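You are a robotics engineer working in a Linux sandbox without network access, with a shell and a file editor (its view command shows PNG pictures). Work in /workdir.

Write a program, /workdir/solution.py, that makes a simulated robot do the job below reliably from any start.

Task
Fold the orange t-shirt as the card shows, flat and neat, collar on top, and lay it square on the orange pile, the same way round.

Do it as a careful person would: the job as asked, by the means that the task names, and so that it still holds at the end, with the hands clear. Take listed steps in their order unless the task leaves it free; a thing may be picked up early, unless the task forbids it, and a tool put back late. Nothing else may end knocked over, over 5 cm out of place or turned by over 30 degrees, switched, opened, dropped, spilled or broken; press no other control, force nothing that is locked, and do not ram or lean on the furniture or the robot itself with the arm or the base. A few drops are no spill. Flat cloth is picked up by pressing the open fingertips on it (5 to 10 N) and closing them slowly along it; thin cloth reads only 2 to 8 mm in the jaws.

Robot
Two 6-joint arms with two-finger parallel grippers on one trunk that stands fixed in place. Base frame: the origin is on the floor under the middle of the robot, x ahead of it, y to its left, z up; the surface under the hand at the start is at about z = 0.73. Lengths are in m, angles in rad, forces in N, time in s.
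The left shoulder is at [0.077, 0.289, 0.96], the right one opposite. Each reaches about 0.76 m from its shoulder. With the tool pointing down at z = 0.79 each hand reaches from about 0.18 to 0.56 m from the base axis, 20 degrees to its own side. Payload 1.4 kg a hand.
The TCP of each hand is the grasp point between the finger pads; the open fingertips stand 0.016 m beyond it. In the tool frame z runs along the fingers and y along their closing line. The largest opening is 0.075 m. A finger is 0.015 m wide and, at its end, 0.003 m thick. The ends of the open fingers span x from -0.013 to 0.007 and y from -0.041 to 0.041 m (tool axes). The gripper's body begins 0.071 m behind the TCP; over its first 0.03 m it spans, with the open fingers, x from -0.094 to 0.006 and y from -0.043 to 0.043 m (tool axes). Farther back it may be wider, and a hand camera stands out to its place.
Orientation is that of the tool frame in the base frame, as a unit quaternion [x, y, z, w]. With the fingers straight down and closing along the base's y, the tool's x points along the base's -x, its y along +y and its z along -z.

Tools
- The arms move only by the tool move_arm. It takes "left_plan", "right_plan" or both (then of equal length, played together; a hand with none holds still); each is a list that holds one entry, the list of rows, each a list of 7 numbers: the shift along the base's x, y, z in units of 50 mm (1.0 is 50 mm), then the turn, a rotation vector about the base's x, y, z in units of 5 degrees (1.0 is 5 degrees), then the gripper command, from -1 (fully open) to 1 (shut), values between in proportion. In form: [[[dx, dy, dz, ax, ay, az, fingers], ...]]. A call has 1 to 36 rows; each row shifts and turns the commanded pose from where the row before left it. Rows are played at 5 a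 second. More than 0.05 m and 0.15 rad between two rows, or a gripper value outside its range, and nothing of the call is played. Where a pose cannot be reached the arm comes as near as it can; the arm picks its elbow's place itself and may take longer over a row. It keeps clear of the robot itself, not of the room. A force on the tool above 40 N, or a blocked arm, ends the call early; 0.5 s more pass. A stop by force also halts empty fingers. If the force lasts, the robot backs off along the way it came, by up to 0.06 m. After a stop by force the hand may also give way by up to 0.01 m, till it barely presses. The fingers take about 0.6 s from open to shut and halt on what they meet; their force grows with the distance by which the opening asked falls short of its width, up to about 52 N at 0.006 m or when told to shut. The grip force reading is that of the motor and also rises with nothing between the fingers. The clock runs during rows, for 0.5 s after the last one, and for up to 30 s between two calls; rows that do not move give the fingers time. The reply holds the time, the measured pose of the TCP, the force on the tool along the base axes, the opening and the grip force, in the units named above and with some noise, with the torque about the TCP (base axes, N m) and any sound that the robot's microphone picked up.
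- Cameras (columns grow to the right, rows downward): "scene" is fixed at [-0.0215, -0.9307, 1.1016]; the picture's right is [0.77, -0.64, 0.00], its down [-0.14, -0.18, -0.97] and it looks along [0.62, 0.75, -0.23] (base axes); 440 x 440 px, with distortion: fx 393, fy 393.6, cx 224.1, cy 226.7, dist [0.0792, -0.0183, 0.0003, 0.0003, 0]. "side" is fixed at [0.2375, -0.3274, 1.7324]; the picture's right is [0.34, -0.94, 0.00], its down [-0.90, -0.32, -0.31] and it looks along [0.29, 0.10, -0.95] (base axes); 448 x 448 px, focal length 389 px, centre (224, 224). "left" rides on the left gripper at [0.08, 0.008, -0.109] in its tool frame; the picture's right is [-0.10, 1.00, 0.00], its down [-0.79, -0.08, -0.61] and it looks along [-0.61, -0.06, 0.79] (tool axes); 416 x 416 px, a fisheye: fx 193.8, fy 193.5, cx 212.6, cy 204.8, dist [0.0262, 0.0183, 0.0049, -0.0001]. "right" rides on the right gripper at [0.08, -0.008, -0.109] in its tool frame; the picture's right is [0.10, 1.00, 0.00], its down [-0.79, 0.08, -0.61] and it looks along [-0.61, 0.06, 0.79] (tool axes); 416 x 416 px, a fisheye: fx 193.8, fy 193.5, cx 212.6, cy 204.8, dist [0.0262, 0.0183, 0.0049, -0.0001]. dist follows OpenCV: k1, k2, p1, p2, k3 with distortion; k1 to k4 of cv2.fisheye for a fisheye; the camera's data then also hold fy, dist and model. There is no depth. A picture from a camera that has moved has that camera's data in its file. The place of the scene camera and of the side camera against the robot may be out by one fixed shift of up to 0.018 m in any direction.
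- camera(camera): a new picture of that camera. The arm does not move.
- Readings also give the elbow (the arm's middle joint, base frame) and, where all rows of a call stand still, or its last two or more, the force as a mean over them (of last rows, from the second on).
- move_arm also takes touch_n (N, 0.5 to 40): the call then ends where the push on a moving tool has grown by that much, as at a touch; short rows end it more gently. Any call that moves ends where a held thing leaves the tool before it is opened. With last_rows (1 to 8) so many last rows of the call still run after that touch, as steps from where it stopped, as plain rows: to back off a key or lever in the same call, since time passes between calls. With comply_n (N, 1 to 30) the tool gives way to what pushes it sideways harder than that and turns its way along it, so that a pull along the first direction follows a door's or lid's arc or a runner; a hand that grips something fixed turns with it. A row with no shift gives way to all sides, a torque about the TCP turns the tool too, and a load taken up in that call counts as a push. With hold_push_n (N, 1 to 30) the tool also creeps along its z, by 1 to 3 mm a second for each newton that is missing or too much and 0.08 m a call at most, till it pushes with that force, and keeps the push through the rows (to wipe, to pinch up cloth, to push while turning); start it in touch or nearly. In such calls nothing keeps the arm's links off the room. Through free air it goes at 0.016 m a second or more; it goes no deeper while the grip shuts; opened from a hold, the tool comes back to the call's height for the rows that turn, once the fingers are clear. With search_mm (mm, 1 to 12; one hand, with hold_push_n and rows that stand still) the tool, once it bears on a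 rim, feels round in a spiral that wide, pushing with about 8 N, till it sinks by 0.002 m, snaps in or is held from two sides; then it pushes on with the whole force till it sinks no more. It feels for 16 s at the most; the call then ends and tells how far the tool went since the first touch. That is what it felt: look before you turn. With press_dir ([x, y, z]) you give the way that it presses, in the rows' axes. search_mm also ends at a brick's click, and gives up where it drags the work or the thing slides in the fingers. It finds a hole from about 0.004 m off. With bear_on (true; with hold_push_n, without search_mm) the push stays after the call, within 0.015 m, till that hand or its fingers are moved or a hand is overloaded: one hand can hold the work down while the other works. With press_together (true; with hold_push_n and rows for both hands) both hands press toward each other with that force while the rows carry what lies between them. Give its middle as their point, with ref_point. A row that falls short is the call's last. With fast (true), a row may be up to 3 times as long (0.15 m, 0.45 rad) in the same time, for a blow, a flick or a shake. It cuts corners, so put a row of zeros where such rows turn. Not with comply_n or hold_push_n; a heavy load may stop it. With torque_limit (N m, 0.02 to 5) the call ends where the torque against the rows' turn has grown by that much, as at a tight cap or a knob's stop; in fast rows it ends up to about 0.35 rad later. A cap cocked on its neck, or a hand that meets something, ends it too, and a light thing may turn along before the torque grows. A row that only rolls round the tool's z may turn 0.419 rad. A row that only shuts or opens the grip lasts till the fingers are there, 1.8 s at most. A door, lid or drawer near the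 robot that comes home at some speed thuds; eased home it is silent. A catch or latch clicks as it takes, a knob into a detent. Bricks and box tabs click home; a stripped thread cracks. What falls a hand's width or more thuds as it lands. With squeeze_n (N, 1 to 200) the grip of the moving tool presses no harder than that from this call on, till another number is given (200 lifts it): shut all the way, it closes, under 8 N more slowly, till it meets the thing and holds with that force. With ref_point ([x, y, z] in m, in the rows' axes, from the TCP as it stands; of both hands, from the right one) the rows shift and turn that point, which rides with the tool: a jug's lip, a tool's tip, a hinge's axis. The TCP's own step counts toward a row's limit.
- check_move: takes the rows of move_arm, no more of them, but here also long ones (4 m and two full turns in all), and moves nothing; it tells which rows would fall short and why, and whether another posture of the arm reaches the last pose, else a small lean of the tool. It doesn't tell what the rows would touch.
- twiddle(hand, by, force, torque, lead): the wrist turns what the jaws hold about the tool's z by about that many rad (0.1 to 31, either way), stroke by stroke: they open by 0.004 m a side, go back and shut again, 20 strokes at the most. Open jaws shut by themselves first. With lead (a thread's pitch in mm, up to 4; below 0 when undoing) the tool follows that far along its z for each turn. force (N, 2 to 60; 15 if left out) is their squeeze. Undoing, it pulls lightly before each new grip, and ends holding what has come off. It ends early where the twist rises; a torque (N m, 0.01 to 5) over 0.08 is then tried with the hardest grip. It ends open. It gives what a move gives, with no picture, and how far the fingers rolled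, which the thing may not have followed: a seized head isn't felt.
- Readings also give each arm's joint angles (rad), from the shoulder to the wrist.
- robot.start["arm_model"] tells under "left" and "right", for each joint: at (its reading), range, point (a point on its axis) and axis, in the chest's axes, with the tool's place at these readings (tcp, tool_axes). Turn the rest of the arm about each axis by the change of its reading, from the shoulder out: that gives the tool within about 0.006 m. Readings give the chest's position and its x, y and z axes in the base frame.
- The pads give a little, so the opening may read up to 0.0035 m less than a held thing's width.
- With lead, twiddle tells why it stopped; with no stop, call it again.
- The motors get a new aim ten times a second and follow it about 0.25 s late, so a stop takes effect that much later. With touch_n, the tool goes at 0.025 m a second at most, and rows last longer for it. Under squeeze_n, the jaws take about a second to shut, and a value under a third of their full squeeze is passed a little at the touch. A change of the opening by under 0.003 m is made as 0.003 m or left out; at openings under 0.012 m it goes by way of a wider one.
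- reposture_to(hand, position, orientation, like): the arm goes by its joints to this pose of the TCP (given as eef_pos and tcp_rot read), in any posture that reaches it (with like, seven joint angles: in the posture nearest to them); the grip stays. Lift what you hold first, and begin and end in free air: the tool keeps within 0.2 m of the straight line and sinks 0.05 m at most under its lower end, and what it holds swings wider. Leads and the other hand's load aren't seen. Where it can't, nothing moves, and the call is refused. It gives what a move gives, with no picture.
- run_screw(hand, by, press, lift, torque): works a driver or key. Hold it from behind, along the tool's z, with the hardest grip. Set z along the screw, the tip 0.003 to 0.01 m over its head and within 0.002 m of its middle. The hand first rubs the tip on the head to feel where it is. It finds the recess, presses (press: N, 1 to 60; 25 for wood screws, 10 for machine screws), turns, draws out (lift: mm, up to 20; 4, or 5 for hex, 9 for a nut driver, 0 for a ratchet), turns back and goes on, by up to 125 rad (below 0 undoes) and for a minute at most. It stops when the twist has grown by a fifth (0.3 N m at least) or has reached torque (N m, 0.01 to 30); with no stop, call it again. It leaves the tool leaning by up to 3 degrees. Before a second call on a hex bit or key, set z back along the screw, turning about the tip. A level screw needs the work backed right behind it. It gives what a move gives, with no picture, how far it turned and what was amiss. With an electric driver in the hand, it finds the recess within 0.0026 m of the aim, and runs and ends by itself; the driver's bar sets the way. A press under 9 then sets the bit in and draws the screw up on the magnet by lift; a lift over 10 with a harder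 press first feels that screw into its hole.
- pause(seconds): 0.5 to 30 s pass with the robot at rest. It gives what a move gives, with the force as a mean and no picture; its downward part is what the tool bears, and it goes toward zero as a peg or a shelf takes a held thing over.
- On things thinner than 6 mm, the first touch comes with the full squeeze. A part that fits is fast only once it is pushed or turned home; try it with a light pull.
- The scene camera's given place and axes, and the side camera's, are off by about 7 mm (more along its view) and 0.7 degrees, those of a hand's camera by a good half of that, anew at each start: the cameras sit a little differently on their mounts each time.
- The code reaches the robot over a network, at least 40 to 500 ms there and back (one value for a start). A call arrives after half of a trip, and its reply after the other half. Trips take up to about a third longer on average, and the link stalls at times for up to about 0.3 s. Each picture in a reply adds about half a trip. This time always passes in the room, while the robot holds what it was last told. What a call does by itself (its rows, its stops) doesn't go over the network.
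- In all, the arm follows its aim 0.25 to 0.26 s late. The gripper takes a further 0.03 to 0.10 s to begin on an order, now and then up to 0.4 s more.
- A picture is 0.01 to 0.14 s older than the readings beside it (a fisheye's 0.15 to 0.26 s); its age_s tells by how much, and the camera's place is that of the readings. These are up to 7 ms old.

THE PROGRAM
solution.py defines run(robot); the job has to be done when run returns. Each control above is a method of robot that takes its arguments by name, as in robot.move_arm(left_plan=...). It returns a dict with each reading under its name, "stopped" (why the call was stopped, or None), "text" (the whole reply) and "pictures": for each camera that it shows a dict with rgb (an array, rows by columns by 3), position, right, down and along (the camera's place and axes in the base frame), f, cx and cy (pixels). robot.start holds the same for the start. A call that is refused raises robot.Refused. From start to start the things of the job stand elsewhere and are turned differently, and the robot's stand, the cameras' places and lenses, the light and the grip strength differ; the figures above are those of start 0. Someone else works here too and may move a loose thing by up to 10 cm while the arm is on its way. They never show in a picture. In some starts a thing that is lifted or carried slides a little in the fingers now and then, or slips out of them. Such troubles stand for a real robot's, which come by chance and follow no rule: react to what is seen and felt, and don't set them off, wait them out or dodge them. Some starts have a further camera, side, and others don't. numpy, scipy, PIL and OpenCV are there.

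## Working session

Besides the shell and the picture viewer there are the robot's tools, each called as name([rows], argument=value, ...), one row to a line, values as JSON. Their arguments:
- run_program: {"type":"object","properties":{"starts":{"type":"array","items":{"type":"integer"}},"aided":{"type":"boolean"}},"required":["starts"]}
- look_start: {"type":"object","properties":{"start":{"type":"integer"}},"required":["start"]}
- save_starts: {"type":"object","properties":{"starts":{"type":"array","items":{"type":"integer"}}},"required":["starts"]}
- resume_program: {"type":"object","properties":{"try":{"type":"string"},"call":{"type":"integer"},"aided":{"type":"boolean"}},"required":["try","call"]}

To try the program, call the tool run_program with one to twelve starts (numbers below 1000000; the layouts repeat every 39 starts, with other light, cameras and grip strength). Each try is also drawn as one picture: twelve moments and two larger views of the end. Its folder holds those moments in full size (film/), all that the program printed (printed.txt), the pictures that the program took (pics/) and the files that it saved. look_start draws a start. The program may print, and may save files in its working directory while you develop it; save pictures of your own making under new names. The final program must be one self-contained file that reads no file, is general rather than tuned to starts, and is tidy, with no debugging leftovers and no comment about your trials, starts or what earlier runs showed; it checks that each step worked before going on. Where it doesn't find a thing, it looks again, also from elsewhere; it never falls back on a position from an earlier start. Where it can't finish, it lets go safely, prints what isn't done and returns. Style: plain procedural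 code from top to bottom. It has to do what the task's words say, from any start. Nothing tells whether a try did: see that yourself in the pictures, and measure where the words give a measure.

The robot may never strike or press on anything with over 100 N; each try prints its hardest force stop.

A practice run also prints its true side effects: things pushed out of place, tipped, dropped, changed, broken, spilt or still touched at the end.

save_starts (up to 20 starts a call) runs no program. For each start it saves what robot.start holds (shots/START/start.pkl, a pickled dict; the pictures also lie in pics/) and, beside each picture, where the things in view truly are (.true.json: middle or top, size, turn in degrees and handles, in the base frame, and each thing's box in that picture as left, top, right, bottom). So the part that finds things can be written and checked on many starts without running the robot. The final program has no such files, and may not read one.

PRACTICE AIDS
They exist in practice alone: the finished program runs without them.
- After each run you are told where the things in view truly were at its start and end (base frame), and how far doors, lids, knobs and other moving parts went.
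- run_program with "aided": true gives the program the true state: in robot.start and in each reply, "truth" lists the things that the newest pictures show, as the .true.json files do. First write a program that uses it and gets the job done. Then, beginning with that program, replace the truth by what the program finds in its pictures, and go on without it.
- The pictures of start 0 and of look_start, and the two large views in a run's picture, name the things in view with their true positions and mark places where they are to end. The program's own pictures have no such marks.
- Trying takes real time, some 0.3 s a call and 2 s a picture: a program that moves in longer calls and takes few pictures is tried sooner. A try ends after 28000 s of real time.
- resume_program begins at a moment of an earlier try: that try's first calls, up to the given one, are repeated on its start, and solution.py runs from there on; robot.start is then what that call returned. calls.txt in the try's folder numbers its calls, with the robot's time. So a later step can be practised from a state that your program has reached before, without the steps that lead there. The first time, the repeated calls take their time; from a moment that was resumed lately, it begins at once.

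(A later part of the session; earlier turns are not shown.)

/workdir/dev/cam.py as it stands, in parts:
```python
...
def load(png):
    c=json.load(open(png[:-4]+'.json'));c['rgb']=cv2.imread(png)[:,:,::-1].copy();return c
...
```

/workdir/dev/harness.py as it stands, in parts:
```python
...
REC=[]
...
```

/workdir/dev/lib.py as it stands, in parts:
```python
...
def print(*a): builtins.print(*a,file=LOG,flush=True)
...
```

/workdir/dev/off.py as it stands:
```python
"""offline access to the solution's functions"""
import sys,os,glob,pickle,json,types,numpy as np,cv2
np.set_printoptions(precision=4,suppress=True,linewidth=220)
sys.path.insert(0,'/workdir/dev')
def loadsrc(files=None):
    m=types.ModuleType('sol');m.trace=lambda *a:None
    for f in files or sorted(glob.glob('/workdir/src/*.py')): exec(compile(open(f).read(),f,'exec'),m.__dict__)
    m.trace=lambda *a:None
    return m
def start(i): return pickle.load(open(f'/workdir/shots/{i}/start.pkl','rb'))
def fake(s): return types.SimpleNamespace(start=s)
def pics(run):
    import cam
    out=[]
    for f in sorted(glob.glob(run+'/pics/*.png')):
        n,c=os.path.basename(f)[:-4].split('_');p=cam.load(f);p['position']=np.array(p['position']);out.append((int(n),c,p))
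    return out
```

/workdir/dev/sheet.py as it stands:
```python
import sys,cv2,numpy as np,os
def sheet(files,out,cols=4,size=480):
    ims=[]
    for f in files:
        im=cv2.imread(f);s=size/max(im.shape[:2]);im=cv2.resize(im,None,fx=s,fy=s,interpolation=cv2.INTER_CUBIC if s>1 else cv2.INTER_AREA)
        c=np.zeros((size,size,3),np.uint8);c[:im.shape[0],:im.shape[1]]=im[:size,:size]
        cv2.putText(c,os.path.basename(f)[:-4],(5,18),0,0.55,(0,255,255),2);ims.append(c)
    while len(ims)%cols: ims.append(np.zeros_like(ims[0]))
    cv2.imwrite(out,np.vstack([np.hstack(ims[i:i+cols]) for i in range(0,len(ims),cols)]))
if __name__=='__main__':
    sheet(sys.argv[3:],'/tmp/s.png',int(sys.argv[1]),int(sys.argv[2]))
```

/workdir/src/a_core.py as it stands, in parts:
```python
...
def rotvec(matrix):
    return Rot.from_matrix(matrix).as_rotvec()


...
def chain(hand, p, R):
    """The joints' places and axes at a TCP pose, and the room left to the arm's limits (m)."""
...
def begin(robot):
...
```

View /tmp/s.png

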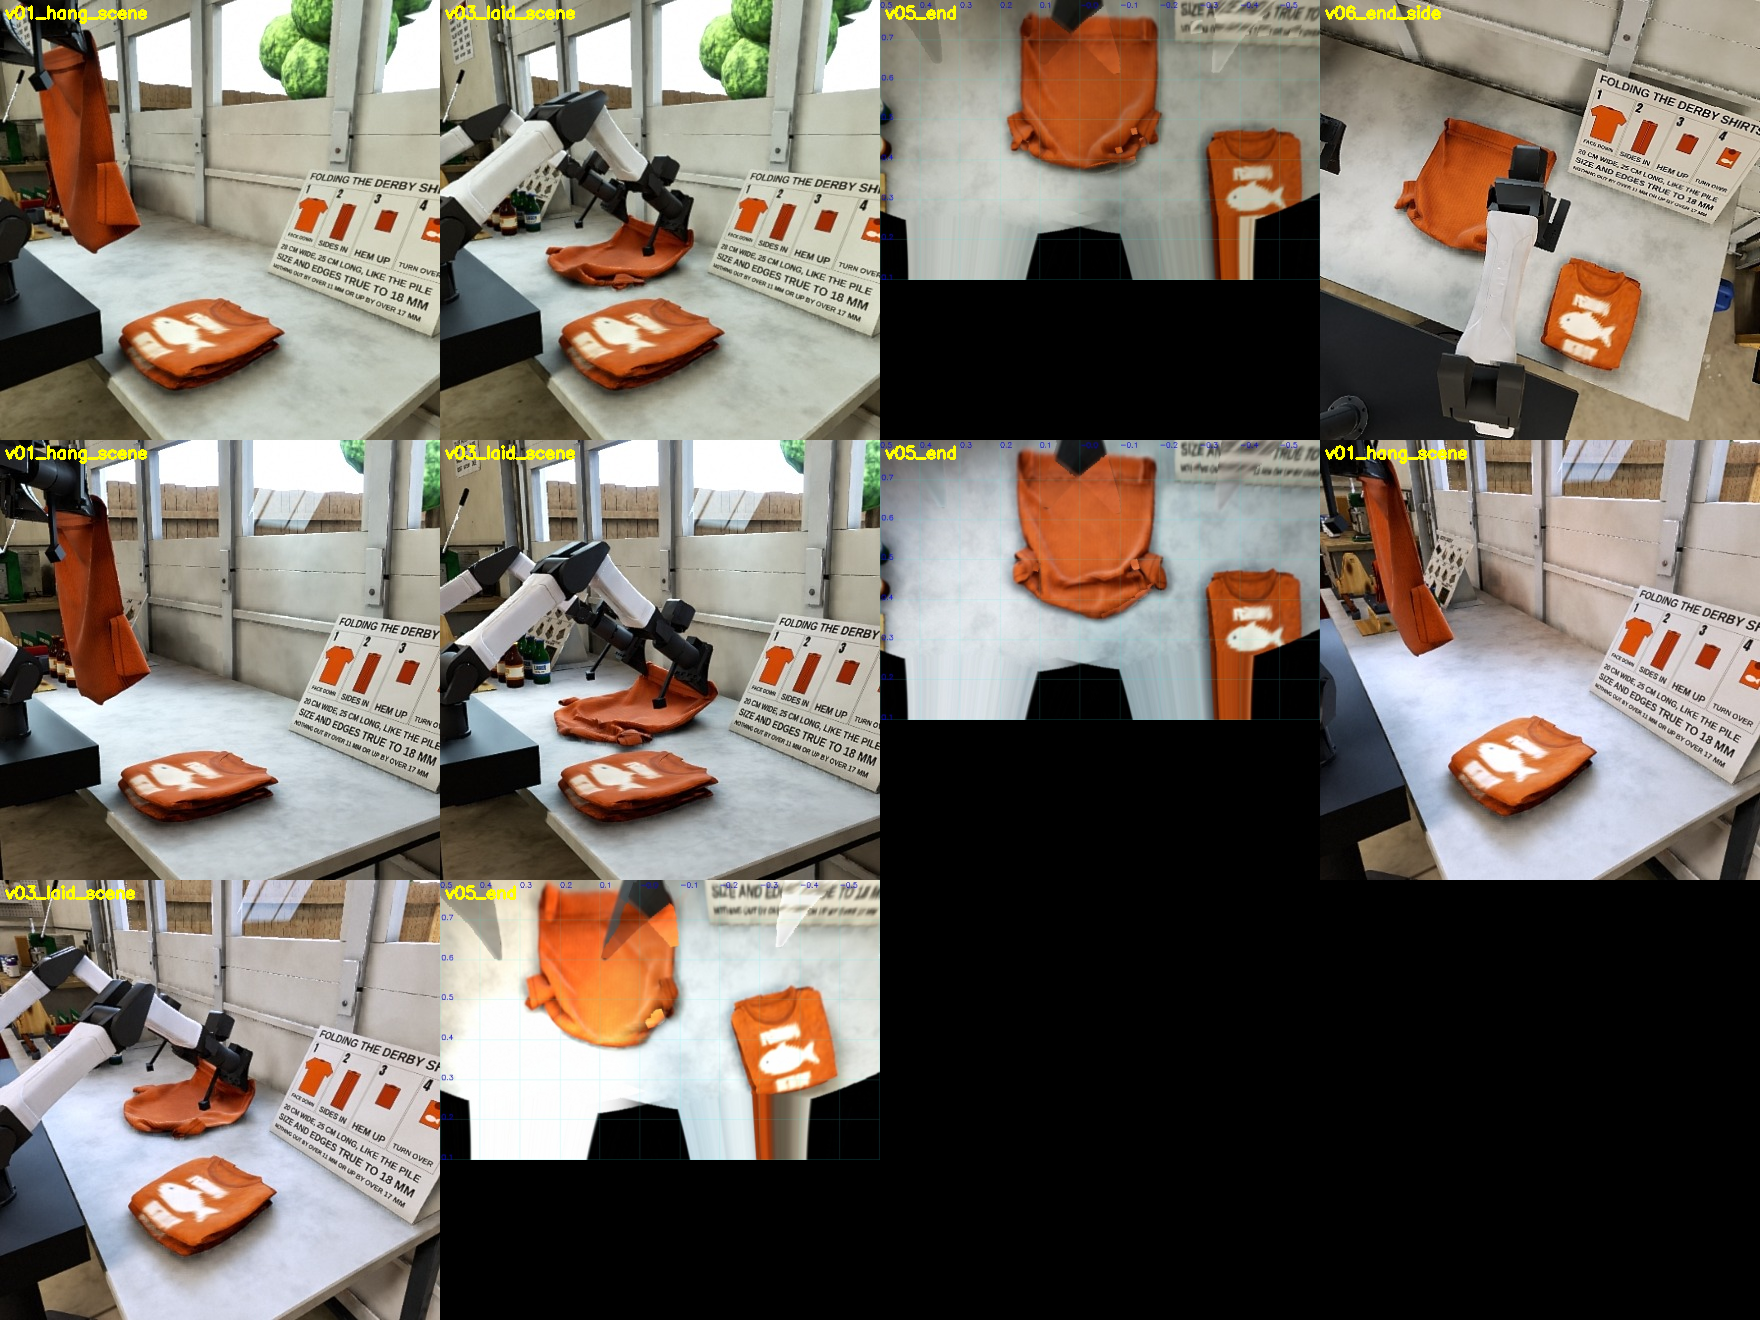

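```bash
cd /workdir; cat > dev/lag.py <<'E'
from off import *
m=loadsrc();from scipy.spatial.transform import Rotation as Rot
def J(h,p,R):
    P,A,_=m.chain(h,p,R);return np.hstack([np.cross(A,p-P),A]).T
for run in sorted(glob.glob('/workdir/runs/008_*')):
    n=int(run.split('start')[1])%39
    m.begin(fake(start(n)));REC=pickle.load(open(run+'/rec.pkl','rb'))
    for h in m.HANDS:
        L=[];prev=None
        for aim,r in REC[:8] if n not in(4,16) else REC[:50]:
            p=np.array(r[h+'_eef_pos']);R=Rot.from_quat(r[h+'_tcp_rot']).as_matrix()
            lag=np.linalg.solve(J(h,p,R),np.r_[aim[h][0]-p,m.rotvec(aim[h][1]@R.T)])
            L.append(np.degrees(lag))
        L=np.array(L);print(run[-8:],h[0],'med|lag|',np.median(abs(L),0).round(2),'max',L.max(0).round(1),'min',L.min(0).round(1))
E
cd dev; python3 lag.py
```

```text
8_start0 l med|lag| [0.29 1.09 0.63 0.82 0.54 0.63] max [0.3 1.7 0.7 1.2 0.7 0.6] min [-0.5 -1.2 -1.8 -0.7 -0.7 -0.8]
8_start0 r med|lag| [0.27 0.93 1.   0.77 0.43 0.7 ] max [0.4 1.1 1.  1.6 0.6 0.8] min [-0.5 -1.4 -1.6 -0.9 -0.8 -0.9]
_start12 l med|lag| [0.33 1.03 0.97 0.8  0.45 0.66] max [0.4 1.2 1.1 1.1 0.7 0.7] min [-0.5 -1.3 -1.2 -1.5 -0.7 -0.9]
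_start12 r med|lag| [0.28 0.9  1.03 0.59 0.52 0.57] max [0.3 1.2 0.9 1.6 0.8 0.8] min [-0.6 -1.3 -1.3 -0.7 -0.8 -0.8]
_start16 l med|lag| [0.27 0.97 0.8  0.79 0.67 0.77] max [0.5 1.7 1.6 1.5 0.9 2.4] min [-0.7 -2.6 -1.7 -2.1 -1.2 -1.3]
_start16 r med|lag| [0.28 0.98 0.94 0.78 0.68 0.66] max [0.4 1.3 4.  1.4 1.  0.9] min [-0.7 -1.4 -1.7 -2.1 -1.  -2.5]
_start39 l med|lag| [0.25 1.13 0.67 0.51 0.45 0.64] max [0.5 1.4 0.8 0.8 0.5 0.7] min [-0.5 -1.4 -1.4 -1.5 -0.6 -1. ]
_start39 r med|lag| [0.29 0.95 0.82 0.95 0.44 0.54] max [0.6 1.3 0.9 1.2 0.6 1. ] min [-0.5 -1.1 -1.7 -0.8 -0.7 -0.6]
8_start4 l med|lag| [0.39 0.82 0.71 0.84 0.63 0.67] max [0.6 1.7 1.3 1.8 1.  2.2] min [-0.7 -1.8 -1.8 -2.5 -1.7 -1.6]
8_start4 r med|lag| [0.41 1.16 0.98 0.88 0.8  0.68] max [0.8 1.4 9.9 1.6 1.5 1.4] min [-0.6 -3.7 -1.7 -4.7 -1.4 -2.7]
_start47 l med|lag| [0.27 1.08 0.69 0.62 0.32 0.79] max [0.3 1.3 0.7 0.9 0.6 0.7] min [-0.5 -1.2 -1.5 -0.6 -0.5 -1.1]
_start47 r med|lag| [0.21 1.06 0.74 0.82 0.38 0.67] max [0.5 1.2 0.8 1.2 0.5 0.9] min [-0.5 -1.6 -1.1 -1.3 -0.9 -0.7]
_start78 l med|lag| [0.13 1.1  0.68 0.79 0.49 0.59] max [0.5 1.6 0.6 1.2 0.7 1. ] min [-0.6 -1.4 -1.8 -1.5 -1.2 -0.9]
_start78 r med|lag| [0.41 1.11 0.75 0.78 0.54 0.51] max [0.4 1.3 1.2 2.  0.7 0.9] min [-0.7 -1.2 -2.1 -1.2 -0.9 -0.7]
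8_start8 l med|lag| [0.35 1.14 0.74 0.53 0.42 0.8 ] max [0.4 1.4 0.9 0.8 0.8 0.8] min [-0.4 -1.3 -1.6 -0.9 -0.5 -0.9]
8_start8 r med|lag| [0.26 1.03 0.73 0.92 0.44 0.7 ] max [0.3 1.4 0.5 1.2 0.5 0.8] min [-0.5 -1.1 -2.  -1.4 -0.6 -0.8]
_start86 l med|lag| [0.36 1.03 0.93 0.52 0.42 0.71] max [0.7 1.5 0.9 0.9 0.5 0.9] min [-0.6 -1.6 -1.6 -0.5 -0.8 -0.9]
_start86 r med|lag| [0.12 0.95 1.13 1.   0.49 0.69] max [0.3 1.4 1.5 1.3 0.9 1.1] min [-0.1 -1.1 -1.5 -1.4 -0.5 -0.6]
8_start9 l med|lag| [0.28 0.83 0.43 0.72 0.47 0.74] max [0.5 1.8 0.6 1.3 0.8 1. ] min [-0.5 -1.2 -1.3 -0.8 -0.9 -0.9]
8_start9 r med|lag| [0.27 1.01 0.67 0.63 0.59 0.77] max [0.3 1.4 0.7 1.  0.9 0.9] min [-0.5 -1.3 -1.1 -0.6 -0.7 -1. ]
```

```bash
cd /workdir; sed -n 1,60p dev/e2.py | cut -c1-240 | tail -32; ls runs/007_*/v*end.jpg
```

```text
    begin(robot)
    if START==0: plate()
    frame,views=survey();truth(robot.start)
    save('start',composite(views,marks=[placed(frame,OUTLINE)]))
    P={0:('pos',0.008,0.006,0.035),39:('pos',0.015,0.006,0.035),16:('push',0,0.006,0.035),8:('pos',0.012,-0.008,0.045),47:('pos',0.012,0.006,0.05),55:('pos',0.012,0.003,0.025)}
    if START in P:
        mode,depth,o,w=P[START]
        for name,x,y in(('hem',0.010,0.182),('sleeve',0.375,0.274),('shoulder',0.437,0.186)):
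            G={}
            for h,s in SIDE.items():
                p=placed(frame,[x,s*(y-o-w/2)])
                G[h]=(p,tool(0,-20,0) if name=='hem' else reach_tool(h,at_height(p,0.735),toward=0))
            pinch(G,w,mode,depth)
            move({h:[(at_height(G[h][0],0.785),)] for h in G},rest=1);note('LIFT',name,[width(h) for h in G]);snap(name,'left','right')
            move({h:[(at_height(G[h][0],0.738),),(None,None,w),(None,),(at_height(G[h][0],0.83),)] for h in G},speed=0.15)
        overview('end',marks=[placed(frame,OUTLINE)])
        return
    y,yaw_end,tilt_end,toward_end={4:(0.105,0,0,0),6:(0.145,0,0,0),9:(0.105,-90,40,-90),12:(0.145,-90,40,-90),14:(0.125,70,0,0),15:(0.125,0,35,0)}[START]
    G={}
    for h,s in SIDE.items():
        p=placed(frame,[0.455+(0.155-y)*0.385-0.013,s*y]);yw=s*10
        G[h]=(p,reach_tool(h,at_height(p,0.735),yaw=0,toward=0))
    pinch(G,0.035,'pos',0.012)
    c=frame[1]+0.04;yy=y-0.008;L=0.455
    def wp(x,z,R): return {h:((x,c+s*yy,z),R(s)) for h,s in SIDE.items()}
    def seq(*W): return {h:[w[h] for w in W] for h in HANDS}
    move(seq(wp(0.60,0.90,lambda s:tool(0,50)),wp(0.63,1.12,lambda s:tool(0,75)),wp(0.70,0.73+L+0.02,lambda s:tool(0,88))),rest=3);snap('hang','scene','side')
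    xe=0.33 if START==15 else 0.27
    move(seq(wp(0.67,1.14,lambda s:tool(0,80)),wp(0.56,1.02,lambda s:tool(0,70)),wp(0.42,0.87,lambda s:tool(s*yaw_end/2,(50+tilt_end)/2,s*toward_end/2)),
       wp(xe+0.04,0.785,lambda s:tool(s*yaw_end,tilt_end,s*toward_end)),wp(xe,0.752,lambda s:None)),speed=0.18,rest=1);snap('laid','scene','side')
    move({h:[(None,None,0.03),(None,),(None,),(where(h)[0]+[0,0,0.08],)] for h in HANDS},speed=0.15)
    overview('end');snap('end','side')
runs/007_start0/v08_end.jpg
runs/007_start12/v06_end.jpg
runs/007_start14/v06_end.jpg
runs/007_start15/v06_end.jpg
runs/007_start16/v08_end.jpg
runs/007_start39/v08_end.jpg
runs/007_start4/v06_end.jpg
runs/007_start47/v08_end.jpg
runs/007_start55/v08_end.jpg
runs/007_start6/v06_end.jpg
runs/007_start8/v08_end.jpg
runs/007_start9/v06_end.jpg
```

```bash
cd /workdir; mkdir -p /tmp/a; rm -f /tmp/a/*; for d in runs/007_*; do n=${d##*start}; f=$(ls $d/v*end.jpg 2>/dev/null | tail -1); [ -n "$f" ] && cp $f /tmp/a/e$n.jpg; done; python3 dev/sheet.py 4 440 /tmp/a/*.jpg
```

```text
(no output)
```

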